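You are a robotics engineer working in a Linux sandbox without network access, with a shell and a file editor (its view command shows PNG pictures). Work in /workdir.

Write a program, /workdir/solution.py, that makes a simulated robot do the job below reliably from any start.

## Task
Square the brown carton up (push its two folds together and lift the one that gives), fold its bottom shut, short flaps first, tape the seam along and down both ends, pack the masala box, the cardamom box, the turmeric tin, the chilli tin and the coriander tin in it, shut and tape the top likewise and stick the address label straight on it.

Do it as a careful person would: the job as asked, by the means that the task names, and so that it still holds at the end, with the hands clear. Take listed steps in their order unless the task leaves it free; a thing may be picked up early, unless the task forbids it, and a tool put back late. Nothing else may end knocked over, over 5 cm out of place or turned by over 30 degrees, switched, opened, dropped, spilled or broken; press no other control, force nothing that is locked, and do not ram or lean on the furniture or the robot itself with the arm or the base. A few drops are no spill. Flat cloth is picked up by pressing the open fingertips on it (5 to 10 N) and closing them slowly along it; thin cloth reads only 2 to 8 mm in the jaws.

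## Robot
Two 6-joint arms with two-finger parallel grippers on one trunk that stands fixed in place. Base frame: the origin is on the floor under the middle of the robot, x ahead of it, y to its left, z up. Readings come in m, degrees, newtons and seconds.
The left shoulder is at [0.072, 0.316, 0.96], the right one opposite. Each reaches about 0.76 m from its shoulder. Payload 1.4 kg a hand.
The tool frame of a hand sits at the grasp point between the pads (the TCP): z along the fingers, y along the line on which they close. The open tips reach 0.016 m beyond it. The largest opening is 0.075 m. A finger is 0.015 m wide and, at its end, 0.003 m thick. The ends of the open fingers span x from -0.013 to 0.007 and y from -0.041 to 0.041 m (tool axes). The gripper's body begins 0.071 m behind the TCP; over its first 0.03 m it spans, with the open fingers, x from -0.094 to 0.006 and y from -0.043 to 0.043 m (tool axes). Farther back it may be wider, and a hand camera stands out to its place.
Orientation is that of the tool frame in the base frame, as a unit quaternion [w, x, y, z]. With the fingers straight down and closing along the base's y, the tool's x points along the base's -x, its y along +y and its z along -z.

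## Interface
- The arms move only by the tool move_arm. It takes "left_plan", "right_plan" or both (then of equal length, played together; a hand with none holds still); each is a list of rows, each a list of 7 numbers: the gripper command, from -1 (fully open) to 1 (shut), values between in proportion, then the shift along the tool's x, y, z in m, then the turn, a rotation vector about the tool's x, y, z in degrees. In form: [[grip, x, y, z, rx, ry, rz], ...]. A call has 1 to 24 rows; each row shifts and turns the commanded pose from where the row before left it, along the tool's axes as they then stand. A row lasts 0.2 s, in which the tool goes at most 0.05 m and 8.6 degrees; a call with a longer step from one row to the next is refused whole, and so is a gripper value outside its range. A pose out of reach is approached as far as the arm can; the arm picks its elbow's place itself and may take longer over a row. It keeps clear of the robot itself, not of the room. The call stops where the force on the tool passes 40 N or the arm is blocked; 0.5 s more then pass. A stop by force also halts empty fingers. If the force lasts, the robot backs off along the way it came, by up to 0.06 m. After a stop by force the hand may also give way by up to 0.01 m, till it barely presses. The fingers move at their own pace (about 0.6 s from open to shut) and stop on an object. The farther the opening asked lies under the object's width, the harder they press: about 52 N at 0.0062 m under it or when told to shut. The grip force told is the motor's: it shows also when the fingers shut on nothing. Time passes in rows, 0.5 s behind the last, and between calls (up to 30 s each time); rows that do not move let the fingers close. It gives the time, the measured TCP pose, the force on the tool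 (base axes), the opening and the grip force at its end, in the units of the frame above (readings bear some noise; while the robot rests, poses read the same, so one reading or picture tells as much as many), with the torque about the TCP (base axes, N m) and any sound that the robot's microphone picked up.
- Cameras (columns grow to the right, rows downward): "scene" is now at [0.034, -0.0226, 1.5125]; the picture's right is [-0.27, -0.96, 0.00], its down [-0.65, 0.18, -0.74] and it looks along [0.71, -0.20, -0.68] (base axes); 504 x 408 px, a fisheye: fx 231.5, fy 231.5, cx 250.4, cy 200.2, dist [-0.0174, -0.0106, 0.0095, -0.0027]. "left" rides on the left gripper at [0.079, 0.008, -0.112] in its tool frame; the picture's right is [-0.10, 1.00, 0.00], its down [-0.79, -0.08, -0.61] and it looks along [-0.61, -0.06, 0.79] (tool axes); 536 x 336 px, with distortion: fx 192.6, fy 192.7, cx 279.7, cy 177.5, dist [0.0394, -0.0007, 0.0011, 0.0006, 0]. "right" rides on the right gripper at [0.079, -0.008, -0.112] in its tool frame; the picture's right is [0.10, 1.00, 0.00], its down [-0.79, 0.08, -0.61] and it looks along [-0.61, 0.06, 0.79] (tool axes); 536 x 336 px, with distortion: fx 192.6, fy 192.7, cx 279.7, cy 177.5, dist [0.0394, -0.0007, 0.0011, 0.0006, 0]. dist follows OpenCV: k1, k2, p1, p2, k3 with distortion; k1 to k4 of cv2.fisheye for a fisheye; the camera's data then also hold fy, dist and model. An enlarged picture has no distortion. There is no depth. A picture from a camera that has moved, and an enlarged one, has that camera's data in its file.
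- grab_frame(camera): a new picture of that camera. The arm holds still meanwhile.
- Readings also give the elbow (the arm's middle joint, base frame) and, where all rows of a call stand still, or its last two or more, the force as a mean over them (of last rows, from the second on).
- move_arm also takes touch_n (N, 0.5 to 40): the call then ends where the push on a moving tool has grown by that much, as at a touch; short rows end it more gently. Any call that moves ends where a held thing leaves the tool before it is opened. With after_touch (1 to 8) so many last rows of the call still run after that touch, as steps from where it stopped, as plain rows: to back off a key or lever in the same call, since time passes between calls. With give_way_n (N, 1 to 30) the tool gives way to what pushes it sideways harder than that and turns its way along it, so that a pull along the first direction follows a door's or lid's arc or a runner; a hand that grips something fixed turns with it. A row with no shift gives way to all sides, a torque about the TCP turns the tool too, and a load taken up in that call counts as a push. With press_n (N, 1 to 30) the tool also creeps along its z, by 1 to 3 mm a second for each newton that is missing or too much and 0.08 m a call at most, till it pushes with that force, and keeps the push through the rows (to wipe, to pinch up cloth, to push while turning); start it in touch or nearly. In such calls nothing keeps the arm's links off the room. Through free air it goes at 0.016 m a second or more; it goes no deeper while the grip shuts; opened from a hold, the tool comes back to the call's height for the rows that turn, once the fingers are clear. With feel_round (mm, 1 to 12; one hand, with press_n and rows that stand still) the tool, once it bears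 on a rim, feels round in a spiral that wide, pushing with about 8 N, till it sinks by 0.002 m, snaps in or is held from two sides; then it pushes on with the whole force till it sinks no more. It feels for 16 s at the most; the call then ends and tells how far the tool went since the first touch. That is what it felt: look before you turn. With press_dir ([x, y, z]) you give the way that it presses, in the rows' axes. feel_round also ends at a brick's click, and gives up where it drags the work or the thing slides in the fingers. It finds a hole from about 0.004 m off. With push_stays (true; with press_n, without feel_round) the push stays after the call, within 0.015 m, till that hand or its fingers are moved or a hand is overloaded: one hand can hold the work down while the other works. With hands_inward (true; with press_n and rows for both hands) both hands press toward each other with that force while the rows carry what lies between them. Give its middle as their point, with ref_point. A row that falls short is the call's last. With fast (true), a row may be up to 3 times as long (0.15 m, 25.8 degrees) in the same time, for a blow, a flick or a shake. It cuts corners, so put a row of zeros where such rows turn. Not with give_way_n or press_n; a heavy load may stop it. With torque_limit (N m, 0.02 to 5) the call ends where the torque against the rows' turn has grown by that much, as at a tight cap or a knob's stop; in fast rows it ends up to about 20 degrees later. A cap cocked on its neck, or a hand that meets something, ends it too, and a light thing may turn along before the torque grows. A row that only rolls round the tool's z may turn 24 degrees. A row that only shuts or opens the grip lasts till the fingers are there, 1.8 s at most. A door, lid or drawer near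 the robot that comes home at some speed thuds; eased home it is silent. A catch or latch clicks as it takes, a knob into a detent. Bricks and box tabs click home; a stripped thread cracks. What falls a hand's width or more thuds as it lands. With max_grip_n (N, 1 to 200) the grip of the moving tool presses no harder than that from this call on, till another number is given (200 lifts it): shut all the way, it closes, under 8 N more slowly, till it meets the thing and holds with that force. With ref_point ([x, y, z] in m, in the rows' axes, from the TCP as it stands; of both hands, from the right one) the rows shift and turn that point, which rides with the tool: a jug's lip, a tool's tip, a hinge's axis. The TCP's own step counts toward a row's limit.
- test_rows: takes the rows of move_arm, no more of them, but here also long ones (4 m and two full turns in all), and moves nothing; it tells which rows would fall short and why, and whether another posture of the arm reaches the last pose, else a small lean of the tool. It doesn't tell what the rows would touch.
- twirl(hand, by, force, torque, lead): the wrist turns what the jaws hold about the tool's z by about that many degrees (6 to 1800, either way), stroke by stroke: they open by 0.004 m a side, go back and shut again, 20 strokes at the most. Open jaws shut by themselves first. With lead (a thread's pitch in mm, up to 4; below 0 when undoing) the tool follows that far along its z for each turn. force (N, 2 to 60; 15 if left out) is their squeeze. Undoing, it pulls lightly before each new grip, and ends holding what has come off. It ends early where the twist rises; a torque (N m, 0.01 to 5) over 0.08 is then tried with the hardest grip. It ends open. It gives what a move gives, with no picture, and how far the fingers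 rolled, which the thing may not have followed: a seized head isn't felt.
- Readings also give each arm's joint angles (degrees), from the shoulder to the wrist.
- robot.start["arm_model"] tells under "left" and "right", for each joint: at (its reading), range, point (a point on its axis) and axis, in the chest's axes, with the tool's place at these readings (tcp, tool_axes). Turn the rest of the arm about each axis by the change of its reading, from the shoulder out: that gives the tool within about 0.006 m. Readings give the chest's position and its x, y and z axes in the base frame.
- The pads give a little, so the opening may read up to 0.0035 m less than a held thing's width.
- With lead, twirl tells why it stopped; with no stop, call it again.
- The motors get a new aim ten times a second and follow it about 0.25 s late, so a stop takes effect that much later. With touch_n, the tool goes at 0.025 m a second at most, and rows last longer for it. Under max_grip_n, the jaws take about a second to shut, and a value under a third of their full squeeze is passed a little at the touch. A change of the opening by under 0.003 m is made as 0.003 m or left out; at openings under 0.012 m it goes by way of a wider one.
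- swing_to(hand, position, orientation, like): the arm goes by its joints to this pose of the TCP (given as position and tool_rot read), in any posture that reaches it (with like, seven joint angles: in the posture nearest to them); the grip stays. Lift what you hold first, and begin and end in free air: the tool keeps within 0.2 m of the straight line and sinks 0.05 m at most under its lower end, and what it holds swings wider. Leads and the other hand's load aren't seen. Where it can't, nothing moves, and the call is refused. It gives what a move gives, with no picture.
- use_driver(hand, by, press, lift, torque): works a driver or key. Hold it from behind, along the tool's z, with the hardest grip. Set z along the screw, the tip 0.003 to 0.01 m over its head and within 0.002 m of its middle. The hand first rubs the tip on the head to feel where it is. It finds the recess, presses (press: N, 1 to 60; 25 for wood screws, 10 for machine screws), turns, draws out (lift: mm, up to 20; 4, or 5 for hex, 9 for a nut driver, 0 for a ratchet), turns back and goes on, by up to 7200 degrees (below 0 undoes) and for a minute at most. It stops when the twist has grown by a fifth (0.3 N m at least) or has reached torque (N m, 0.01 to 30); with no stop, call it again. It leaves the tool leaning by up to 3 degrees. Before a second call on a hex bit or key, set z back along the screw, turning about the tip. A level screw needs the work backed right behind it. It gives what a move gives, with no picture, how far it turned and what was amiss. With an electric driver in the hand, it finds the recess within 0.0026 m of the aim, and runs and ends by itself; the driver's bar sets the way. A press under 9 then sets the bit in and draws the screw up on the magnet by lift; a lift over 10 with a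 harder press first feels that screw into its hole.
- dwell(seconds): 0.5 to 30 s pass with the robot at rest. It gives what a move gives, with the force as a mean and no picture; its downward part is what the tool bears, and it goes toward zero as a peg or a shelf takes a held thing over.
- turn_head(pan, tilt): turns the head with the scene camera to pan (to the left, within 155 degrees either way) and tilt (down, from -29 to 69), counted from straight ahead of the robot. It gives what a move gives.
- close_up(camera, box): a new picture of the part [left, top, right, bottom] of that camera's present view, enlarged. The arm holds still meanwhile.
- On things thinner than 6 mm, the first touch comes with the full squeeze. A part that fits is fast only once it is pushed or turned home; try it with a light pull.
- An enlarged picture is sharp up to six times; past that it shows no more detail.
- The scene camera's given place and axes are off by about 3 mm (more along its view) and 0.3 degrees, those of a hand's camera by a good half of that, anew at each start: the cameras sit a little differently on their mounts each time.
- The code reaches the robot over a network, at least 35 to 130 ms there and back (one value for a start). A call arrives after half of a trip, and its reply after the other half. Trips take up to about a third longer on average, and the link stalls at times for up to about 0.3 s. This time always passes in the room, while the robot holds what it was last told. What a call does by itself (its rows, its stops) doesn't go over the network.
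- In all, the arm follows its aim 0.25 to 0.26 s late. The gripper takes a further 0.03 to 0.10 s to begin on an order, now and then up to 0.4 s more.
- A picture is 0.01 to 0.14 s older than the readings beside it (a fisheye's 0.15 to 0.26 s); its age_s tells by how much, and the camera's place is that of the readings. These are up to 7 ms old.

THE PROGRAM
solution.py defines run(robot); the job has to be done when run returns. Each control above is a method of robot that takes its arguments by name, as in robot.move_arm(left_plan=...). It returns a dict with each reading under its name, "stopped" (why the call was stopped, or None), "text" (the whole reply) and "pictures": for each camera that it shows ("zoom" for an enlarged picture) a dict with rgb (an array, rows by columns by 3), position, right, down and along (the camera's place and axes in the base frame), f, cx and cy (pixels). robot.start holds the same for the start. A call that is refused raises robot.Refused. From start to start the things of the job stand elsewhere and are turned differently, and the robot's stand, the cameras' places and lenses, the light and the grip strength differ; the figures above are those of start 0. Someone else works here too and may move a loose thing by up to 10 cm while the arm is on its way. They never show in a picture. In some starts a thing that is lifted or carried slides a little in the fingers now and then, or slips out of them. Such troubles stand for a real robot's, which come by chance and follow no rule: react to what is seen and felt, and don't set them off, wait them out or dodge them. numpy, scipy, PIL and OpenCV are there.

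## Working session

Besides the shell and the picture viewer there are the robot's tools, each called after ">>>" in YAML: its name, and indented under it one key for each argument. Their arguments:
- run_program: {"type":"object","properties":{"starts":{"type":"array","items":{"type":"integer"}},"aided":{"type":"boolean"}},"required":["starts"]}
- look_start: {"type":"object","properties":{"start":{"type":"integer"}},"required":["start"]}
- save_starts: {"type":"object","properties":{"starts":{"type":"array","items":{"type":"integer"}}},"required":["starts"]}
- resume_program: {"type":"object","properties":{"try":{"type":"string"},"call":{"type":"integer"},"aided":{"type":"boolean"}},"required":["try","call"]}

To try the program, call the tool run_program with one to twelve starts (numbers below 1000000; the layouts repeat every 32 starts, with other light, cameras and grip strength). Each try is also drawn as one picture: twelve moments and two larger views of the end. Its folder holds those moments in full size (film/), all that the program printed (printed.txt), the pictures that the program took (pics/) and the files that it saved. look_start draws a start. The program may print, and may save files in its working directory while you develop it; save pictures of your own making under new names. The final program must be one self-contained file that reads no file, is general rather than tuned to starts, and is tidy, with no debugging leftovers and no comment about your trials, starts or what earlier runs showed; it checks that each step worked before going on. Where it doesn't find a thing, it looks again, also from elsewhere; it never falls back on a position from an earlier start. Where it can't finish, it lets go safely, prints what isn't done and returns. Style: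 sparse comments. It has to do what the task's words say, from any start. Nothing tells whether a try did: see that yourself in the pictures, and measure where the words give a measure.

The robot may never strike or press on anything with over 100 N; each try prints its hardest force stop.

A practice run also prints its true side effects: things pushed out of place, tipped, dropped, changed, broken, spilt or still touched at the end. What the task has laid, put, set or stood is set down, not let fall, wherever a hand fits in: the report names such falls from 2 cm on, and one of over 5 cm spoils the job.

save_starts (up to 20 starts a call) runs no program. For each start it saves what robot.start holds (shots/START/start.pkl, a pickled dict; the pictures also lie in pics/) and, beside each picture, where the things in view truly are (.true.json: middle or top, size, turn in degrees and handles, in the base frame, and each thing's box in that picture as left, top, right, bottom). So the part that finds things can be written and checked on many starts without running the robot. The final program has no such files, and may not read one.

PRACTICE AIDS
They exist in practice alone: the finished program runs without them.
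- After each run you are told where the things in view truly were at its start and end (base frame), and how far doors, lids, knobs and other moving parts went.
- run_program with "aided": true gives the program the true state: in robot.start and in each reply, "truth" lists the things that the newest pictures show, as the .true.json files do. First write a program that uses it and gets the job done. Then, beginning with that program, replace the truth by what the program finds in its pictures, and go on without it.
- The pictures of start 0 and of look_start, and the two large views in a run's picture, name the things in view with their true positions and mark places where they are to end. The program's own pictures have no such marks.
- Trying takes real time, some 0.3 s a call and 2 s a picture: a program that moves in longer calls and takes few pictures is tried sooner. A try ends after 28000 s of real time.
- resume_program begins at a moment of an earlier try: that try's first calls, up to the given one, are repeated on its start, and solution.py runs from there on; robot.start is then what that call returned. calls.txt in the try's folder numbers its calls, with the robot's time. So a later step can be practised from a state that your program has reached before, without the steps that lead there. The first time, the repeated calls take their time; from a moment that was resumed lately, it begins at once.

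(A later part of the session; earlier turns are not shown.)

```bash
cd /workdir; sed -n 760,1042p dev/job.py; cat dev/e1.py dev/upto dev/mk.sh
```

```text
        """Takes the carton between the hands and lays it on its far end, the open side toward the robot."""
        box, yaw = self.box, 168
        ahead, n = -yawed(yaw) @ X, yawed(yaw - 90) @ X
        middle, foot = box.at(h=0.001 - HEIGHT / 2), vec(max(0.325, self.edge + 0.025), 0.035, TABLE)

        def rolled(angle):
            return foot + rot(n, angle) @ ((FLAP + HEIGHT / 2) * Z - (LENGTH / 2 + 0.002) * ahead)

        self.travel(self.clamp(middle, box.yaw, 0, 0, 0.04))
        self.play(self.clamp(middle, box.yaw, 0, 0, 0.02), step=0.02)
        self.settle(self.L, self.R)
        self.play(self.clamp(middle, box.yaw, 0, 11), step=0.006, turn=2, rest=1)
        st(self, 'clamp'), tr(self, 'brown carton'), print('slack', (self.L.tip - self.R.tip) @ box.n - WIDTH)  #D
        way = [(lifted(middle + (rolled(55) - middle) * s, middle[2] + h), box.yaw + (yaw - box.yaw) * s, 60 * s)
               for s, h in ((0, 0.042), (0.25, 0.057), (0.5, 0.067), (0.75, 0.067), (1, 0.057))]
        for part in (way[:1], way[1:], [(rolled(a), yaw, a) for a in (60, 70, 80, 90)]):  #D
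            self.play(*(self.clamp(*w, 12) for w in part), step=0.012, turn=4), tr(self, 'brown carton')  #D
        self.play(*(self.clamp(rolled(90), yaw, 85, 0, off) for off in (0.025, 0.045)), step=0.012)
        self.lying = vec(*(foot + (FLAP + HEIGHT) / 2 * ahead)[:2], yaw - 180)
        self.blocks['carton'] = [slab(self.lying, (FLAP + HEIGHT, WIDTH + 0.005, LENGTH + 0.005))]
        st(self, 'rolled'), tr(self, 'now', 'brown carton')  #D

    def stand_upright(self):
        goal = Box(*BENCH, RIM)
        edge = lifted(self.lying, TABLE + LENGTH + 0.002) - yawed(self.lying[2]) @ X * (FLAP + HEIGHT) / 2
        self.stand_up(edge, self.lying[2], goal.at(-LENGTH / 2, 0, FLAP + 0.02))
        self.set_down(goal.at(-LENGTH / 2, 0, FLAP), heading(-goal.t))
        self.see_box(RIM, (0, 0, 0, 0), BENCH)

    def turn_over(self):
        self.see_box(UPSIDE_RIM, (90, 90, 90, 90))
        self.roll_over()
        self.rest(self.L)
        self.stand_upright()

    def spread(self, short, angle):
        """Bends a pair of flaps outward."""
        arms = (self.L, self.R)
        self.reach_flaps(arms, short, 22, -1)
        self.sweep(arms, short, 22, angle, -1, 1)
        st(self, 'spread'), tr(self, 'now', 'brown carton')  #D
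        self.sweep(arms, short, angle, -10, -1)
        self.rise(*arms)
        self.blocks['carton'] = self.box.block(0.07, 0.11)

    def spread_flaps(self):
        self.spread(False, -88)
        self.spread(True, -88)
        self.rest()
        self.see_box(RIM, (-45, -45, -45, -45))


ROLLER = vec(0.1425, -0.0505, 0.029)
STRIP = np.array([(x, y, z) for x, y in ((0.079, 0.0439), (0.1517, -0.0428), (0.1545, -0.0505), (0.151, -0.059)) for z in (0.005, 0.053)])
WALL, OVER, TAIL = LENGTH / 2 + 0.014, 0.012, -0.05


class Taper(Folder):
    """Steers the gun's roller in the seam's plane: s along the seam, h over the top, with the handle leant ahead."""

    def gun_pose(self, s, h, lean, along=0.0, onto=0.0):
        box, (sin, cos) = self.box, sincos(lean)
        G = np.column_stack([-Z * cos - box.t * sin, Z * sin - box.t * cos, -box.n])
        r = box.at(*(self.shift + (s, 0.0008 * abs(along), h)))
        return self.R.loaded(r + G @ (TAPE_GRIP[0] - ROLLER), G @ TAPE_GRIP[1], (along * box.t - onto * Z, r), (5 * Z, r - G @ (0.12, -0.05, 0)))

    def on_gun(self, points):
        return self.R.p + (points - TAPE_GRIP[0]) @ TAPE_GRIP[1] @ self.R.R.T

    def roll(self, *way, step=0.01):
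        self.move({self.R: [self.gun_pose(*w) for w in way]}, step=step, turn=4, rest=1, strict=False)
        at = self.box.local(self.on_gun(ROLLER)) - self.shift
        if way[-1][3:4] != (-1.5,) or 'snap' in self.heard: print('roll', mm(way[-1][:2]), *way[-1][2:], 'at', mm(at), 'F', mm(self.box.local(self.box.c + self.R.force) / 1000), gunerr(self), self.last.get('heard', ''))  #D
        self.R.trim = self.R.trim - 0.5 * at[1] * self.box.n
        return at

    def hover(self, s, h, lean):
        at = self.roll((s, h, lean), step=0.015)
        self.R.trim = self.R.trim - (at[0] - s) * self.box.t - (at[2] - h) * Z

    def sight_roller(self):
        """The arm bends, so the roller is not quite where its readings put it. Beside the carton it shows against the table."""
        self.shift = vec(0, -0.16, TABLE + 0.09 - self.box.c[2])
        self.travel({self.R: self.gun_pose(-0.06, 0, 0)})
        read = self.on_gun(ROLLER)
        pic = self.look(read + 0.04 * Z, 60).ignore(self.whole, self.drawings)
        pic.free *= pic.mask([read + CORNERS * 0.085]) > pic.mask(box_shape((*self.box.c[:2], self.box.yaw, 0, *self.flaps), self.box.c[2]))
        tape = 2 * np.clip(pic.card(), 0, 1) - 1
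        across = tool(read - pic.o, Z)[:, :2]
        strip = self.on_gun(STRIP)
        off = across @ pic.fit(tape, lambda x: [strip + across @ x], [(a, b) for a in (-0.015, 0, 0.015) for b in (-0.015, 0, 0.015)], (0.004, 0.004), 3)
        print('sight', mm(self.box.local(self.box.c + off)), round(pic.share(tape, [strip + off]), 2), gunerr(self))  #D
        if pic.share(tape, [strip + off]) < 0.2:
            raise Upset('the roller is not to be seen')
        self.shift = -self.box.local(self.box.c + off)

    def pin(self, at, R, gap, force, above):
        L, p = self.L, at - 0.014 * R[:, 2]
        self.travel({L: (p + above * Z, R, opening(gap))})
        self.settle(L)
        push = 0.3 * force
        for _ in range(4):
            self.move({L: [L.loaded(p, R, (-push * Z, p))]}, step=0.01, rest=2)
            if L.force[2] > force - 3:
                break
            push += min(0.8 * (force - L.force[2]), 8)
        st(self, 'pin', L)  #D

    def unpin(self, aside):
        self.go(self.L, self.L.p + 0.055 * Z + aside, self.L.R, step=0.015)

    def is_shut(self):
        self.see_box(self.box.c[2], (90, 90, 90, 90))
        raised = flaps_raised(self.picture, (*self.box.c[:2], self.box.yaw), self.box.c[2])
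        print('raised', np.round(raised, 2))  #D
        return max(raised) < 0.3

    def hold_shut(self):
        """The open left hand presses both long flaps down."""
        for aside in (0, -0.009, 0.009):
            self.pin(self.box.at(0.06, aside, 0.006), tool(-Z - 0.6 * self.box.t, self.box.t), 0.075, 24, 0.08)
            if self.is_shut():
                return
            self.unpin(0.03 * Z)
        raise Upset('the long flaps cannot be held down')

    def hears(self, sound, *way):
        self.heard = []
        for w in way:
            self.roll(w)
        return sound in self.heard

    def start_tape(self):
        """Rolls up the far end. The tape rips off its roll once it has taken."""
        self.travel({self.R: self.gun_pose(-0.15, 0.02, 0)})
        for aside in (0, 0.011, -0.022):
            self.shift[1] += aside
            self.roll((-0.15, -0.03, 0), step=0.015)
            self.hover(-0.15, TAIL, 0)
            if self.hears('rip', (-WALL, TAIL, 0, 9), (-WALL, -0.03, 0, 9, -1)):
                return self.roll((-WALL, -0.016, 0, 9, -2), (-WALL, -0.01, 0, 1, -1))
        raise Upset('the tape does not take')

    def end_tape(self):
        """Rolls down the near end and tips the gun back till its blade cuts."""
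        self.roll((0.1, 0.018, 54), (0.132, 0.018, 54), (0.132, -0.008, 54, 0, 2))
        self.roll((WALL, -0.01, 54, -7, 2))
        self.down_the_end = self.hears('rip', (WALL, TAIL, 54, -7, 3))
        lean = next((a for a in range(54, 13, -5) if self.hears('snap', (WALL, TAIL, a, -1.5))), 14)
        self.roll((0.145, TAIL, lean), (0.145, 0.05, 10), step=0.015)

    def lay_tape(self):
        self.down_the_end = False
        self.take_gun(TAPE_GRIP)
        self.sight_roller()
        self.hold_shut()
        box = self.box
        self.start_tape()
        self.roll((-WALL, 0.017, 5, 0, -1), (-0.103, 0.017, 10))
        self.shift[2] += self.roll((-0.103, OVER, 12, 0.3, 7))[2] - OVER
        self.roll((-0.05, OVER, 15, 1, 7))
        self.unpin(0.02 * box.t)
        self.pin(box.at(0, 0.06, 0.004), tool(-Z - 1.4 * box.n - 0.55 * box.t, -Z), 0.04, 20, 0.03)
        self.roll((0.02, OVER, 30, 1, 7))
        at = self.roll((0.08, OVER, 50, 1, 7))
        self.shift[2] += at[2] - OVER
        self.roll((0.18 - at[0], OVER, 54, 1, 7))
        self.end_tape()
        self.unpin(0.03 * box.n)
        self.rest(self.L)
        self.lay_gun(self.park, TAPE_GRIP)

    def taped(self):
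        shut = self.is_shut()
        box, pic = self.box, self.picture
        patches = [[[box.at(s, w, 0.003) + CORNERS * (0.025, 0.016, 0) @ yawed(-box.yaw)] for w in (0, -0.055, 0.055)] for s in np.linspace(-0.09, 0.09, 7)]
        richer = [pic.share(pic.sat, seam) - np.mean([pic.share(pic.sat, side) for side in sides]) for seam, *sides in patches]
        print('taped', np.round(richer, 2))  #D
        return shut and self.down_the_end and min(richer) > 0.08

    def tape_seam(self):
        self.until(self.taped, 'the seam is not taped', self.lay_tape, tries=4)


SLOTS = ((-0.057, -0.033, 22), (-0.057, 0.033, 22), (0.074, -0.033, 3), (0.074, 0.033, 3), (0.019, 0, 15))


class Packer(Taper):
    def sight_held(self, name, hang):
        """Where the held thing truly is against the hand's reading, along and across the carton."""
        L, box = self.L, self.box
        seen = find_held(self.look(L.p, 50), name, vec(*L.p[:2], box.yaw), L.p[2] - hang)
        if seen is None:
            raise Upset(f'the {name} is not to be seen in the hand')
        s, w, _ = np.clip(box.local(seen) - box.local(L.p), -0.02, 0.02)
        self.across.append(w)
        print('held', mm((s, w)), thing(self, name) and mm(box.local(np.array(thing(self, name)['centre'])) - box.local(L.p)))  #D
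        return s * box.t + np.median(self.across) * box.n

    def pack_one(self, name, s, w, pitch):
        L, box = self.L, self.box
        self.see_goods(name)
        pitches = sorted(range(0, pitch + 11, 4), key=lambda a: abs(a - pitch))
        if (way := self.grasp(name, pitches)) is None:
            self.set_aside(name, [BENCH_ZONE])
            if (way := self.grasp(name, pitches)) is None:
                raise Failed(f'the {name} cannot be taken upright')
        self.pick(name, way)
        R = rot(box.t, -7 * np.sign(w)) @ yawed(box.yaw + 180) @ rot(Y, -pitch) @ down()
        hang = GRASP_Z - TABLE + 0.00025 * pitch
        spot = lifted(box.at(s, w), TABLE + 0.009 + hang)
        inward = lifted(box.c - spot, 0) * 0.25
        over = spot + inward + 0.165 * Z
        self.travel({L: (over, L.leant(over, R, 8))})
        self.go(L, spot + inward + 0.11 * Z, R, step=0.02)
        self.settle(L)
        spot = spot - self.sight_held(name, hang)
        self.move({L: [(spot + inward + 0.055 * Z,), (spot + 0.045 * Z,)]}, step=0.015)
        self.put(spot, L.gap + 0.012)
        intrue(self, name, s, w)  #D
        self.move({L: [(spot + 0.045 * Z,), (spot + inward + 0.11 * Z,), (over, L.leant(over, R, 8))]}, step=0.025)

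    def packed(self, name):
        self.see_box(RIM, self.flaps)
        pic = self.picture
        mouth = pic.mask([self.box.c + CORNERS * (LENGTH, WIDTH, 0) @ yawed(-self.box.yaw)]) > 0
        return any(area > 0.0003 for area, _ in pic.blobs(goods_colour(pic, name)[0] & mouth, TABLE + 0.04, 3))

    def pack(self):
        self.across = []
        for name, slot in zip(GOODS, SLOTS):
            self.until(lambda: self.packed(name), f'the {name} is not in the carton', self.pack_one, name, *slot)
            del self.goods[name]
            self.blocks.pop(name, None)


def pinch_pose(tip, yaw, pitch):
    """Jaws that close on a level sheet, with their ends at tip."""
    R = yawed(yaw) @ rot(Y, 90 - pitch) @ tool(X, Y)
    return tip - 0.016 * R[:, 2], R


class Job(Packer):
    def return_gun(self):
        self.persist(self.move_gun, self.gun_home)
        self.rest()

    def turn_box(self, yaw=210):
        """Turns the carton to the left on the spot, a fingertip on each long wall."""
        box = self.box

        def tips(turned, off=0.0):
            now = Box(*box.c[:2], turned, RIM)
            hands = {self.L: tool(-Z - 0.6 * now.n, now.t), self.R: tool(-Z + 0.9 * box.n, -box.n)}
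            return {a: fingertip(a, now.at(0.075 * a.side, (WIDTH / 2 + 0.004 + off) * a.side, -0.04), R) for a, R in hands.items()}

        self.travel(tips(box.yaw, 0.035))
        self.settle(self.L, self.R, within=0.004)
        self.play(*(tips(a) for a in np.linspace(box.yaw, yaw, 7)), tips(yaw, 0.035), step=0.018)
        self.blocks['carton'] = Box(*box.c[:2], yaw, RIM).block(0.01, 0.02)
        self.rest()
        self.see_box(RIM, (90, 90, 90, 90), (*box.c[:2], yaw))

    def peel_label(self):
        R = self.R
        self.see_tools()
        ahead = yawed(self.label[2]) @ X
        p, Q = pinch_pose(lifted(self.label, LABEL_Z + 0.002) - 0.046 * ahead, self.label[2], 45)
        self.travel({R: (p - 0.05 * Q[:, 2], Q, opening(0.04))})
        self.settle(R)
        self.glance(R)  #D
        self.go(R, p, step=0.01)
        self.settle(R)
        self.go(R, grip=1, max_grip_n=7)
        self.go(R, grip=1, max_grip_n=200)
        st(self, 'label', R)  #D
        self.go(R, p + 0.1 * Z - 0.05 * ahead, step=0.012)
        R.load = np.array([[x, 0, z, 0.015] for x in (-0.025, 0.025) for z in (0.03, 0.06, 0.1)])
        self.glance(R), tr(self, 'address label')  #D
        mid = self.box.at(0, -0.028, 0.005)
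        self.travel({R: pinch_pose(mid - 0.02 * -self.box.t + 0.09 * Z, self.box.yaw - 180, 58)})
        self.settle(R)
        self.look(mid, 45), tr(self, 'address label')  #D
ALL = ['survey', 'square', 'park_gun', 'stand_tube', 'crease_flaps', 'true_tube', 'shut_bottom', 'tape_seam', 'turn_over', 'true_tube2', 'spread_flaps', 'pack', 'shut_top', 'tape_seam2', 'return_gun', 'turn_box', 'peel_label']
def run(robot):
    stages(Job(robot), ALL, LAST)
#!/bin/bash
cd /workdir/dev; echo "LAST = '$1'" > /tmp/last.py; ./mk.sh e1.py /tmp/last.py
#!/bin/bash
cd /workdir/dev; cat base.py see.py job.py dbg.py "$@" > /workdir/solution.py; python3 -m py_compile /workdir/solution.py; python3 -m pyflakes /workdir/solution.py 2>/dev/null
```

```bash
cd /workdir; cat dev/see.py dev/dbg.py
```

```text
LENGTH, WIDTH, HEIGHT, FLAP = 0.22, 0.15, 0.101, 0.076
BLUE = vec(86, 103, 117)
PACKET, TIN = vec(0.085, 0.048, 0.036), vec(0.054, 0.054, 0.041)
GOODS = {'masala box': (PACKET, 13, 29, 0.47), 'cardamom box': (PACKET, 155, 192, 0.37), 'turmeric tin': (TIN, 39, 56, 0.56),
         'chilli tin': (TIN, -14, 12, 0.48), 'coriander tin': (TIN, 66, 125, 0.3)}
LABEL = vec(0.114, 0.076, 0.0)
LABEL_Z = TABLE + 0.075
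CORNERS = np.array([[i, j, k] for i in (-0.5, 0.5) for j in (-0.5, 0.5) for k in (-0.5, 0.5)])
RING = np.array([[np.cos(a) / 2, np.sin(a) / 2, k] for a in np.linspace(0, 2 * np.pi, 20, endpoint=False) for k in (-0.5, 0.5)])


def placed(parts, pose, z=TABLE):
    """Point sets of a thing's convex parts, taken from its own frame to the pose x, y, yaw."""
    return [p @ yawed(pose[2]).T + (pose[0], pose[1], z) for p in parts]


class Picture(View):
    """A view whose colours are balanced on the table's blue."""

    def __init__(self, pic, blue=None, mount=np.zeros(6)):
        super().__init__(pic)
        self.o, self.R = self.o + mount[:3], Rot.from_rotvec(mount[3:]).as_matrix() @ self.R
        self.blue = self.table_colour() if blue is None else blue
        rgb = (cv2.GaussianBlur(self.rgb, (0, 0), 0.7) * (BLUE / self.blue)).astype(np.float32)
        self.hue, self.sat, self.val = cv2.split(cv2.cvtColor(rgb / 255, cv2.COLOR_RGB2HSV))
        r, g, b = cv2.split(np.log(rgb + 4))
        self.warm = r - b
        tint = np.log(BLUE + 4)
        off = np.hypot(r - b - tint[0] + tint[2], 1.5 * (g - b - tint[1] + tint[2]))
        self.table = (np.clip(1.9 - off / 0.11, 0, 1) * (self.val > 0.14)).astype(np.float32)
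        self.free = np.ones(self.val.shape, np.float32)

    def cover(self, centres, radii):
        """Leaves out of all fits what these balls hide."""
        for c, r in zip(centres, radii):
            if (c - self.o) @ self.R[:, 2] > 0.02:
                rim = self.project(c + 2 * r * (RING[::2] * (1, 1, 0)) @ tool(c - self.o, self.R[:, 1]).T)
                cv2.fillConvexPoly(self.free, np.clip(rim, -5000, 5000).astype(np.int32), 0)

    def ignore(self, other, mask):
        """Leaves out of all fits what the mask marks in another picture from the same place."""
        h, w = self.free.shape
        uv = other.project(self.o + self.rays(np.stack(np.meshgrid(np.arange(0, w, 3), np.arange(0, h, 3)), -1) + 1))
        self.free *= 1 - cv2.resize(cv2.remap(mask.astype(np.float32), uv.astype(np.float32), None, cv2.INTER_LINEAR), (w, h))
        return self

    def table_colour(self):
        h, w = self.rgb.shape[:2]
        u = self.project([(x, y, TABLE) for x in np.arange(0.33, 0.86, 0.01) for y in np.arange(-0.58, 0.62, 0.01)
                          if (vec(x, y, TABLE) - self.o) @ self.R[:, 2] > 0.05]).astype(int)
        u = u[(u >= 0).all(1) & (u < (w, h)).all(1)]
        seen = cv2.blur(self.rgb, (3, 3))[u[:, 1], u[:, 0]] + 1.0
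        seen = seen[seen[:, 1] > 0.7 * np.median(seen[:, 1])]
        cold = seen[:, 2] / seen[:, 0]
        return np.median(seen[cold > 0.9 * np.percentile(cold, 80)], 0)

    def coloured(self, low, high, sat):
        return ((self.hue - low) % 360 < high - low) & (self.sat > sat) & (self.val > 0.13)

    def card(self):
        """Speaks for cardboard (1) or for bare table (-1) at each pixel."""
        return (np.clip(self.warm / 0.12 - 1, 0, 1) * self.coloured(18, 65, 0.1) - self.table).astype(np.float32)

    def mask(self, parts):
        mask = np.zeros(self.rgb.shape[:2], np.uint8)
        for part in parts:
            cv2.fillConvexPoly(mask, cv2.convexHull(np.clip(self.project(part) * 16, -1e5, 1e5).astype(np.int32)), 1, shift=4)
        return mask

    def share(self, score, parts):
        return cv2.mean(score.astype(np.float32), self.mask(parts) & (self.free > 0))[0]

    def fit(self, score, shape, guesses, steps, rounds=5):
        """The parameters whose outline takes in the most score."""
        score = score.astype(np.float32) * self.free

        def gain(x):
            mask = self.mask(shape(x))
            return cv2.mean(score, mask)[0] * cv2.countNonZero(mask)

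        best, x = max(((gain(g), np.array(g, float)) for g in guesses), key=lambda k: k[0])
        moves = np.diag(steps)[np.array(steps) > 0]
        moves = [*moves, *(0.7 * (a + s * b) for i, a in enumerate(moves[:4]) for b in moves[:i] for s in (-1, 1))]
        for size in 0.5 ** np.arange(rounds):
            for _ in range(12):
                before = best
                for d in (s * size * m for m in moves for s in (-1, 1)):
                    if (g := gain(x + d)) > best:
                        best, x = g, x + d
                if best == before:
                    break
        return x

    def blobs(self, mask, z, join=5):
        """Area in square metres and place of each patch of the mask, if it lies level at height z; the largest first."""
        grown = cv2.dilate(mask.astype(np.uint8), np.ones((join, join), np.uint8))
        count, index = cv2.connectedComponents(grown)
        found = []
        for k in np.flatnonzero(np.bincount(index[mask], minlength=count) > 12):
            uv = np.argwhere((index == k) & mask)[:, ::-1]
            p = self.on_plane(uv.mean(0), z)
            if self.rays(uv.mean(0))[2] < 0:
                d = p - self.o
                found.append((len(uv) * (d @ self.R[:, 2]) ** 3 / self.K[0, 0] ** 2 / -d[2], p))
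        return sorted(found, key=lambda k: -k[0])


PLATE = (0.156, -0.0745, 0.412, -0.409, 0.89)


def find_mount(pic):
    """The head camera's error in place and turn, from the edges of the robot's own base plate."""
    front, back, left, right, z = PLATE
    marks = [((x, y, z), d) for x, d in ((front, X), (back, -X)) for y in np.linspace(-0.39, 0.39, 36) if x > 0 or abs(y) > 0.12]
    marks += [((x, y, z), d) for y, d in ((left, Y), (right, -Y)) for x in np.linspace(-0.066, 0.148, 28)]
    at, out = (np.array(m) for m in zip(*(m for m in marks if pic.free[tuple(pic.project(m[0]).astype(int)[::-1])])))
    k = np.arange(-0.022, 0.0221, 0.0005)
    uv = pic.project(at[:, None] + k[:, None] * out[:, None]).astype(np.float32)
    line = cv2.remap(pic.rgb.astype(np.float32).sum(2), uv, None, cv2.INTER_LINEAR)
    rise = np.clip(line[:, 12:] - line[:, :-12], 0.01, None) ** 4
    rays = at + out * (rise @ k[6:-6] / rise.sum(1))[:, None] - pic.o

    def misses(m):
        d, o = Rot.from_rotvec(m[3:]).apply(rays), pic.o + m[:3]
        off = ((o + d * (z - o[2]) / d[:, 2:] - at) * out).sum(1) / 0.0008
        return np.r_[np.sign(off) * np.sqrt(np.log1p(off ** 2)), m / (0.003, 0.003, 0.004, 0.004, 0.004, 0.004)]

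    return least_squares(misses, np.zeros(6), x_scale=0.003).x


def find_table(pic):
    """The table's front edge, its right and left ends, and the foot of the card that stands on it."""
    xs, ys = np.arange(0.1, 1.2, 0.004), np.arange(-1.0, 1.0, 0.004)
    uv = pic.project(np.stack([*np.meshgrid(xs, ys, indexing='ij'), np.full((len(xs), len(ys)), TABLE)], -1))
    top = cv2.remap((pic.table * (pic.val > 0.25)).astype(np.float32), uv.astype(np.float32), None, cv2.INTER_LINEAR) > 0.5
    index = cv2.connectedComponents(cv2.morphologyEx(top.astype(np.uint8), cv2.MORPH_OPEN, np.ones((3, 3), np.uint8)))[1]
    top = index == np.bincount(index[index > 0]).argmax()
    front, back = xs[top.sum(1) > 70][[0, -1]]
    right, left = ys[top.sum(0) > 50][[0, -1]]
    seen_to = (top * xs[:, None]).max(0)
    hidden = (seen_to < back - 0.08) & (ys > right + 0.1) & (ys < left - 0.1)
    if hidden.sum() < 20:
        return front + 0.005, right, left, (back, 0.0, 0.01)
    foot = np.percentile(seen_to[hidden], 40)
    return front + 0.005, right, left, (foot, *ys[hidden & (seen_to < foot + 0.045)][[0, -1]])


def goods_shape(name, pose, base=TABLE):
    size = GOODS[name][0]
    return placed([(RING if size is TIN else CORNERS) * size], pose, base + size[2] / 2)


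def goods_colour(pic, name):
    """Its own colour, and what speaks for or against it at each pixel."""
    own = pic.coloured(*GOODS[name][1:]) & ~(pic.coloured(24, 39, 0) & (pic.sat < 0.66))
    return own, np.where(own, 2, 0.7 * (pic.val > 0.3) - 1.4 * pic.table - 1.2 * (pic.card() > 0.5))


def find_goods(pic, name, where):
    """Pose of a packet or tin that stands on the table at a place that where accepts."""
    (own, score), packet = goods_colour(pic, name), GOODS[name][0] is PACKET
    found = []
    for area, p in [k for k in pic.blobs(own, TABLE + 0.025, 9) if 0.0002 < k[0] < 0.009 and where(k[1])][:4]:
        guesses = [(*p[:2], a) for a in (range(0, 180, 15) if packet else [0])]
        pose = pic.fit(score, lambda x: goods_shape(name, x), guesses, (0.008, 0.008, 10 * packet))
        found.append((pic.share(score, goods_shape(name, pose)), pose))
    fits, pose = max(found, key=lambda k: k[0], default=(0, None))
    return pose if fits > 0.45 else None


def find_held(pic, name, near, base):
    score = goods_colour(pic, name)[1]
    guesses = [near + (x, y, 0) for x in (-0.012, 0, 0.012) for y in (-0.012, 0, 0.012)]
    pose = pic.fit(score, lambda x: goods_shape(name, x, base), guesses, (0.005, 0.005, 0), 3)
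    return pose if pic.share(score, goods_shape(name, pose, base)) > 0.45 else None


GUN_RED = [RING * (0.072, 0.072, 0.002) + (0.037, 0.0085, 0.056), CORNERS * (0.118, 0.023, 0.022) + (-0.0927, -0.0178, 0.029)]
GUN_ROLL = [RING * (0.11, 0.11, 0.048) + (0.037, 0.0085, 0.029)]


def find_gun(pic, where, guesses=None):
    red, roll = pic.coloured(-14, 14, 0.5), pic.coloured(20, 48, 0.58)
    score = red - 0.5 * pic.table - 0.5 * roll
    guesses = guesses or [(*(p - yawed(a) @ part.mean(0))[:2], a) for area, p in pic.blobs(red, TABLE + 0.05)[:4] if area > 0.001 and where(p)
                          for part in GUN_RED for a in range(0, 360, 8)]
    if guesses:
        pose = pic.fit(score, lambda x: placed(GUN_RED, x), guesses, (0.008, 0.008, 4))
        if pic.share(score, placed(GUN_RED, pose)) > 0.4:
            return pose


def find_label(pic, where):
    """Pose of the label on its feeder; the yaw points from its free end into the feeder."""
    white = (pic.val > 0.5) & (pic.sat < 0.2)
    dark = (pic.val < 0.32) & (pic.sat < 0.3)
    score = cv2.morphologyEx(white.astype(np.uint8), cv2.MORPH_CLOSE, np.ones((5, 5), np.uint8)) * 1.5 - 0.5
    guesses = [(*p[:2], a) for area, p in pic.blobs(white, LABEL_Z) if 0.003 < area < 0.012 and where(p) for a in range(0, 180, 10)]
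    if guesses:
        pose = pic.fit(score, lambda x: placed([CORNERS * LABEL], x, LABEL_Z), guesses, (0.006, 0.006, 4))
        if pic.share(score, placed([CORNERS * LABEL], pose, LABEL_Z)) > 0.5:
            ends = [pic.share(dark, placed([CORNERS * (0.02, 0.1, 0) + s * 0.072 * X], pose, LABEL_Z)) for s in (1, -1)]
            return vec(*pose[:2], wrap(pose[2] + 180 * (ends[1] > ends[0] + 0.2 or pose[2] > 90 and ends[0] < ends[1] + 0.2)))


FLAT = [CORNERS * (HEIGHT + 2 * FLAP, LENGTH + WIDTH - 0.002, 0.004) + 0.006 * Z]


def find_flat(pic, where):
    """Pose of the flat carton; with yaw 0 the fold that lifts is on the right."""
    score = pic.card() - 1.5 * pic.coloured(0, 60, 0.62)
    guesses = [(*p[:2], a) for area, p in pic.blobs(score > 0.5, TABLE) if area > 0.03 and where(p) for a in range(-90, 90, 10)]
    if guesses:
        pose = pic.fit(score, lambda x: placed(FLAT, x), guesses, (0.016, 0.016, 5), 6)
        slots = [min(pic.share(pic.val, placed([CORNERS * (0.05, 0.003, 0) + (x, y, 0.01)], pose)) for y in s * np.arange(0.023, 0.048, 0.002))
                 for s in (1, -1) for x in (-0.09, 0.09)]
        if pic.share(score, placed(FLAT, pose)) > 0.4:
            return vec(*pose[:2], wrap(pose[2] + 180 * (sum(slots[2:]) < 0.85 * sum(slots[:2]))))


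def tube_shape(pose):
    """The carton on its long wall, with the short walls raised by pose[3]; x, y and yaw are those that it had when flat."""
    s, c = sincos(pose[3])
    ends = ((LENGTH + WIDTH) / 2, (WIDTH - LENGTH) / 2)
    return placed([np.array([(x, y - up * WIDTH * c + 0.0015 * np.sign(y), up * (WIDTH * s + 0.004))
                             for x in (-HEIGHT / 2 - FLAP, HEIGHT / 2 + FLAP) for y in ends for up in (0, 1)])], pose)


def carton_places(pic, score, z, near):
    return [p for area, p in pic.blobs(score * pic.free > 0.5, z)[:2] if area > 0.01 and np.linalg.norm(p[:2] - near[:2]) < 0.3]


def find_tube(pic, near):
    score = pic.card() - 1.5 * pic.coloured(0, 60, 0.62)
    places = [near, *(p + d * Y for p in carton_places(pic, score, TABLE + 0.05, near) for d in (-0.06, -0.03, 0))]
    guesses = [(*p[:2], near[2] + turn, a) for p in places for turn in (-10, 0, 10) for a in range(2, 100, 14)]
    pose = pic.fit(score, lambda x: tube_shape((*x[:3], min(x[3], 100))), guesses, (0.012, 0.012, 4, 6))
    return pose if pic.share(score, tube_shape(pose)) > 0.5 else None


def box_shape(pose, rim):
    """The standing carton: x, y, yaw, its shear, and how far the flaps lean in (short left and right, long far and near)."""
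    long, short = (LENGTH / 2 + 0.002) * X, yawed(-pose[3]) @ Y * -(WIDTH / 2 + 0.002)
    parts = [] if rim > TABLE + 0.15 else [np.array([i * long + j * short for i in (-1, 1) for j in (-1, 1)])]
    for angle, middle, half in zip(pose[4:], (long, -long, short, -short), (short, -short, -long, long)):
        s, c = sincos(min(angle, 90))
        lean, top = FLAP * (c * Z - s * unit(np.cross(Z, half))), (rim - TABLE) * Z
        parts.append(np.array([middle + k * half + h for k in (-1, 1) for h in (0 * Z, top)]))
        parts.append(np.array([middle + k * half + top + h for k in (-0.98, 0.98) for h in (0 * Z, lean)]))
    return placed(parts, pose)


def find_box(pic, near, rim, flaps):
    brown = np.clip(pic.card(), 0, 1)
    score = 2 * brown - np.clip(pic.val / 0.15 - 0.6, 0, 1) - 2 * pic.coloured(-20, 18, 0.5)
    places = [near, *carton_places(pic, score, (rim + TABLE) / 2 + 0.02, near)]
    guesses = [(*p[:2], near[2] + turn, 0, *flaps) for p in places for turn in range(-45, 46, 15)]
    loose = max(flaps) < 30 and rim > TABLE + 0.15
    pose = pic.fit(score, lambda x: box_shape(x, rim), guesses, (0.012, 0.012, 5, 6 * loose, 0, 0, 0, 0), 3)
    pose = pic.fit(score, lambda x: box_shape(x, rim), [pose], (0.004, 0.004, 2, 2 * loose, *(10 * (a < 60) for a in flaps)), 4)
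    return pose if pic.share(score, box_shape(pose, rim)) > 0.5 else None


def flaps_raised(pic, pose, rim):
    """How much cardboard shows where each long flap would stick out, if it had sprung back."""
    shut, far, near = (pic.mask(box_shape((*pose, 0, 90, 90, *flaps), rim)) for flaps in ((90, 90), (47, 90), (90, 47)))
    around = (cv2.dilate(shut, np.ones((7, 7), np.uint8)) == 0) * pic.free
    return [(np.clip(pic.card(), 0, 1) * around * up).sum() / ((around * up).sum() + 20) for up in (far, near)]

# ---- development helpers ----
from PIL import Image
import pickle, time, glob, copy, sys
np.set_printoptions(precision=4, suppress=True, linewidth=200)
NPIC = [0]
def shot(b, v, reply=None):
    NPIC[0] += 1
    f = sys._getframe(2); names = []
    while f and len(names) < 1:
        if f.f_code.co_name not in ('search', 'find', '<lambda>', 'look', 'glance'): names.append(f.f_code.co_name)
        f = f.f_back
    name = 'p%03d_%s' % (NPIC[0], names[0])
    Image.fromarray(v.rgb).save(name + '.png')
    if reply and reply.get('truth'): b.last['truth'] = reply['truth']
    d = {k: getattr(v, k) for k in ('o', 'R', 'K', 'fisheye', 'dist', 'blue')}
    d.update(truth=reply and reply.get('truth'), q=(b.L.q, b.R.q), gap=(b.L.gap, b.R.gap), free=np.packbits(v.free > 0))
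    pickle.dump(d, open(name + '.pkl', 'wb'))
def st(b, tag, *arms):
    for a in arms or (b.L, b.R):
        print('  ', tag, a.name[0], 't%.0f' % b.last['t'], mm(a.p), 'e', mm(a.p - a.cp), 'F', mm(a.force / 1000), 'gap %.1f' % (1000 * a.gap))
def tr(b, *keys):
    out = []
    for t in b.last.get('truth') or []:
        n = t['name'].replace('brown carton ', '')
        if 'now' in t and 'now' in keys and not (abs(t['now']) < 2.5 or 'wall' in n and abs(t['now'] - 90) < 3.5): out.append('%s=%.0f' % (''.join(w[0] for w in n.split()), t['now']))
        elif t['name'] in keys: out.append('%s %s/%.0f/%s' % (n, mm(t.get('centre', t.get('top'))), t.get('yaw'), t.get('tilt')))
    if out: print('   T:', ' '.join(sorted(out)))
def thing(b, name):
    for t in b.last.get('truth') or []:
        if t['name'] == name: return t
def err(b, name, pose):
    t = thing(b, name if name not in ('flat', 'tube', 'box') else 'brown carton'); more = ''
    if not t: return print('seen', name, np.round(pose, 3)) if 'gun' not in name else None
    c, yaw = np.array(t['centre']), t['yaw']
    if name in ('flat', 'tube'):
        yaw += 90; c = c - 0.075 * yawed(yaw) @ Y
        w = thing(b, 'brown carton left wall') or thing(b, 'brown carton right wall'); more = w and w['now']
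    if name == 'address label': yaw += 90
    if name == 'box':
        d = min((s * 0.0765 * yawed(yaw - pose[3]) @ Y for s in (1, -1)), key=lambda d: np.linalg.norm((c + d)[:2] - pose[:2])); c = c + d; more = t['tilt']
    e = (1000 * (pose[:2] - c[:2])).round()
    if name not in ('box', 'tube', 'flat'):
        if np.abs(e).max() < 5.5 and ('tin' in name or abs(wrap(pose[2] - yaw, 180)) < 6): return
    print('seen', name, mm(pose[:2]), mm(pose[2:] / 1000), 'err', mm(e / 1000), round(wrap(pose[2] - yaw, 180), 1), more)
def truebox(b):
    t = thing(b, 'brown carton')
    if not t: return b.box
    c = np.array(t['centre']); k = min((t['yaw'], t['yaw'] + 180), key=lambda a: abs(wrap(a - b.box.yaw)))
    n = yawed(k - 90) @ X
    c = min((c + s * 0.0765 * n for s in (1, -1)), key=lambda p: np.linalg.norm((p - b.box.c)[:2]))
    return Box(*c[:2], k, b.box.c[2])
def gunerr(b):
    g = thing(b, 'red tape gun')
    if not g: return ''
    c, h = np.array(g['centre']), np.array(g['handles'][0])
    ec, eh = c - b.on_gun(vec(0, 0, 0.029)), h - b.on_gun(vec(-0.0927, -0.0178, 0.029))
    e = ec + 1.5 * (ec - eh)
    return 'err ' + mm(b.box.local(b.box.c + e)) + ' true ' + mm(truebox(b).local(b.on_gun(ROLLER) + e))
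def mm(v): return ','.join('%d' % round(1000 * x) for x in v)
def intrue(b, name, s, w):
    t = thing(b, name)
    if t: print('   inside', name, mm(truebox(b).local(np.array(t['centre'])) - (s, w, -0.077)), round(wrap(t['yaw'] - b.box.yaw, 180)), t.get('tilt'))
_take = Body.take
_KNOWN = ('stopped', 'text', 'truth', 'pictures', 'chest', 'head pan', '_position', '_tool_rot', '_contact_force', '_mean force', '_wrist_torque', '_finger_gap', '_gripper_force', '_joint angles', '_elbow', 'joints allow', 'stops so far')
def _logtake(self, r):
    for k in r:
        if k != 't' and not any(s in k for s in _KNOWN) and not (k == 'heard' and set(r[k].split(', ')) == {'rip'}): print('   [t=%s] %s: %s' % (r.get('t'), k, r[k]))
    if r.get('stopped'): print('   [t=%s] STOP %s' % (r.get('t'), r['stopped'].split(';')[0].split('(the read')[0]))
    return _take(self, r)
Body.take = _logtake
_route = Body.route
def _logroute(self, arm, goal, gap, **k):
    way = _route(self, arm, goal, gap, **k)
    Q = np.vstack([np.linspace(a, b, 2 + int(np.abs(b - a).max() / 0.07)) for a, b in zip(way, way[1:])])
    r = self.room(arm, Q, gap)
    if r.min() < min(r[0], r[-1], 0.015) - 0.006 or r[-1] < -0.004: print('   TIGHT route', arm.name, r[[0, r.argmin(), -1]].round(3), sys._getframe(2).f_code.co_name)
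    return way
Body.route = _logroute
class Counted:
    def __init__(self, robot): self.__dict__.update(real=robot, n=0)
    def __getattr__(self, k):
        v = getattr(self.real, k)
        if k in ('start', 'Refused'): return v
        def call(*a, **kw):
            self.n += 1
            return v(*a, **kw)
        return call
def _key(b): return np.r_[b.last['t'] * 0.002, b.L.p, b.R.p]
def mark(b, name):
    b.go(b.R)
    d = {k: v for k, v in b.__dict__.items() if k not in ('robot', 'L', 'R', 'last', 'whole', 'box', 'picture')}
    d['whole'] = {k: getattr(b.whole, k) for k in ('o', 'R', 'K', 'fisheye', 'dist', 'blue', 'rgb')}
    if getattr(b, 'box', None): d['box'] = (*b.box.c[:2], b.box.yaw, b.box.c[2])
    arms = [{k: getattr(x, k) for k in ('cp', 'cR', 'sent', 'trim', 'twist', 'grip', 'load', 'source')} for x in (b.L, b.R)]
    pickle.dump((_key(b), name, d, arms, b.robot.n), open('mark_%03d_%s.pkl' % (b.robot.n, name), 'wb'))
    print('== %s @%d t=%.0f cpu=%.0f' % (name, b.robot.n, b.last['t'], time.process_time()))
def resume(b):
    b.robot = Counted(b.robot)
    if b.last['t'] < 0.5: return None
    best = min(((np.abs(m[0] - _key(b)).sum(), i, m) for i, m in enumerate(pickle.load(open(f, 'rb')) for f in sorted(glob.glob('/workdir/runs/*/mark_*.pkl'))[::-1][:500])), key=lambda k: (round(k[0], 3), k[1]))
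    _, name, d, arms, b.robot.n = best[2]
    w = Picture.__new__(Picture); w.__dict__.update(d['whole']); d['whole'] = w
    if 'box' in d: d['box'] = Box(*d['box'])
    d['blocks']['trunk'] = b.blocks['trunk']
    x, low, high = d['card']; d['blocks']['card'] = [(vec(x, (low + high) / 2, TABLE) + rot(Y, 20) @ (0.06, 0, 0.15), rot(Y, 20), vec(0.12, high - low, 0.3))]
    if 'box' in d and d['box'].c[2] < 0.87: d['box'].c[2] = RIM
    b.__dict__.update(d)
    for x, s in zip((b.L, b.R), arms): x.__dict__.update(s)
    print('resumed after', name, round(best[0], 4))
    return name
import builtins
LOG = open('log.txt', 'w')
def print(*a, **k):
    builtins.print(*a, file=LOG, flush=True)
def stages(b, names, last=None):
    done = resume(b)
    for name in names[names.index(done) + 1 if done else 0:]:
        try: getattr(b, name.rstrip('0123456789'))()
        except (Failed, Upset) as e:
            builtins.print('FAILED', name, e); print('FAILED', name, e); b.look(vec(0.42, 0, 0.8), 110); tr(b, 'now', 'brown carton'); return
        mark(b, name)
        if name == last: return
```

```bash
cd /workdir; ls runs/084_start56; ./lg 084 'return_gun' | tail -30; ls runs/084_start56/film
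```

```text
calls.txt
film
film.png
log.txt
mark_543_tape_seam2.pkl
mark_559_return_gun.pkl
mark_570_turn_box.pkl
mark_586_peel_label.pkl
p001_see_tools.pkl
p001_see_tools.png
p002_take_gun.pkl
p002_take_gun.png
p003_sight_roller.pkl
p003_sight_roller.png
p004_see_box.pkl
p004_see_box.png
p005_see_box.pkl
p005_see_box.png
p006_see_tools.pkl
p006_see_tools.png
p007_take_gun.pkl
p007_take_gun.png
p008_see_box.pkl
p008_see_box.png
p009_see_tools.pkl
p009_see_tools.png
p010_peel_label.pkl
p010_peel_label.png
p011_peel_label.pkl
p011_peel_label.png
p012_peel_label.pkl
p012_peel_label.png
pics
printed.txt
solution.py
#### /workdir/runs/084_start56
== return_gun @559 t=1166 cpu=6
seen box 458,55 205,0,90,90,90,90 err 2,1 0.0 90
== turn_box @570 t=1198 cpu=6
 label r t1211 220,-552,837 e 3,1,9 F -7,-5,9 gap 2.6
 T: address label 207,-558,869/-60/54
 T: address label 483,38,906/-65/44
== peel_label @586 t=1224 cpu=7
00_1022s.png
01_1022s.png
02_1076s.png
03_1076s.png
04_1076s.png
05_1135s.png
06_1135s.png
07_1197s.png
08_1197s.png
09_1197s.png
10_1224s.png
11_1224s.png
```

```bash
cd /workdir; python3 mont.py /tmp/m.png 3 runs/084_start56/p005_see_box.png runs/084_start56/p008_see_box.png runs/084_start56/p009_see_tools.png runs/084_start56/p010_peel_label.png runs/084_start56/p011_peel_label.png runs/084_start56/p012_peel_label.png; cat mont.py
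```

```text
import sys
from PIL import Image, ImageDraw
out=sys.argv[1]; n=int(sys.argv[2]); fs=sys.argv[3:]
ims=[Image.open(f).convert('RGB') for f in fs]
w=max(i.width for i in ims); h=max(i.height for i in ims)
W=Image.new('RGB',(w*n,h*((len(ims)+n-1)//n)))
for i,im in enumerate(ims):
    ImageDraw.Draw(im).text((3,3),fs[i].split('/')[-1],fill=(255,255,0))
    W.paste(im,(i%n*w,i//n*h))
W.save(out)
```

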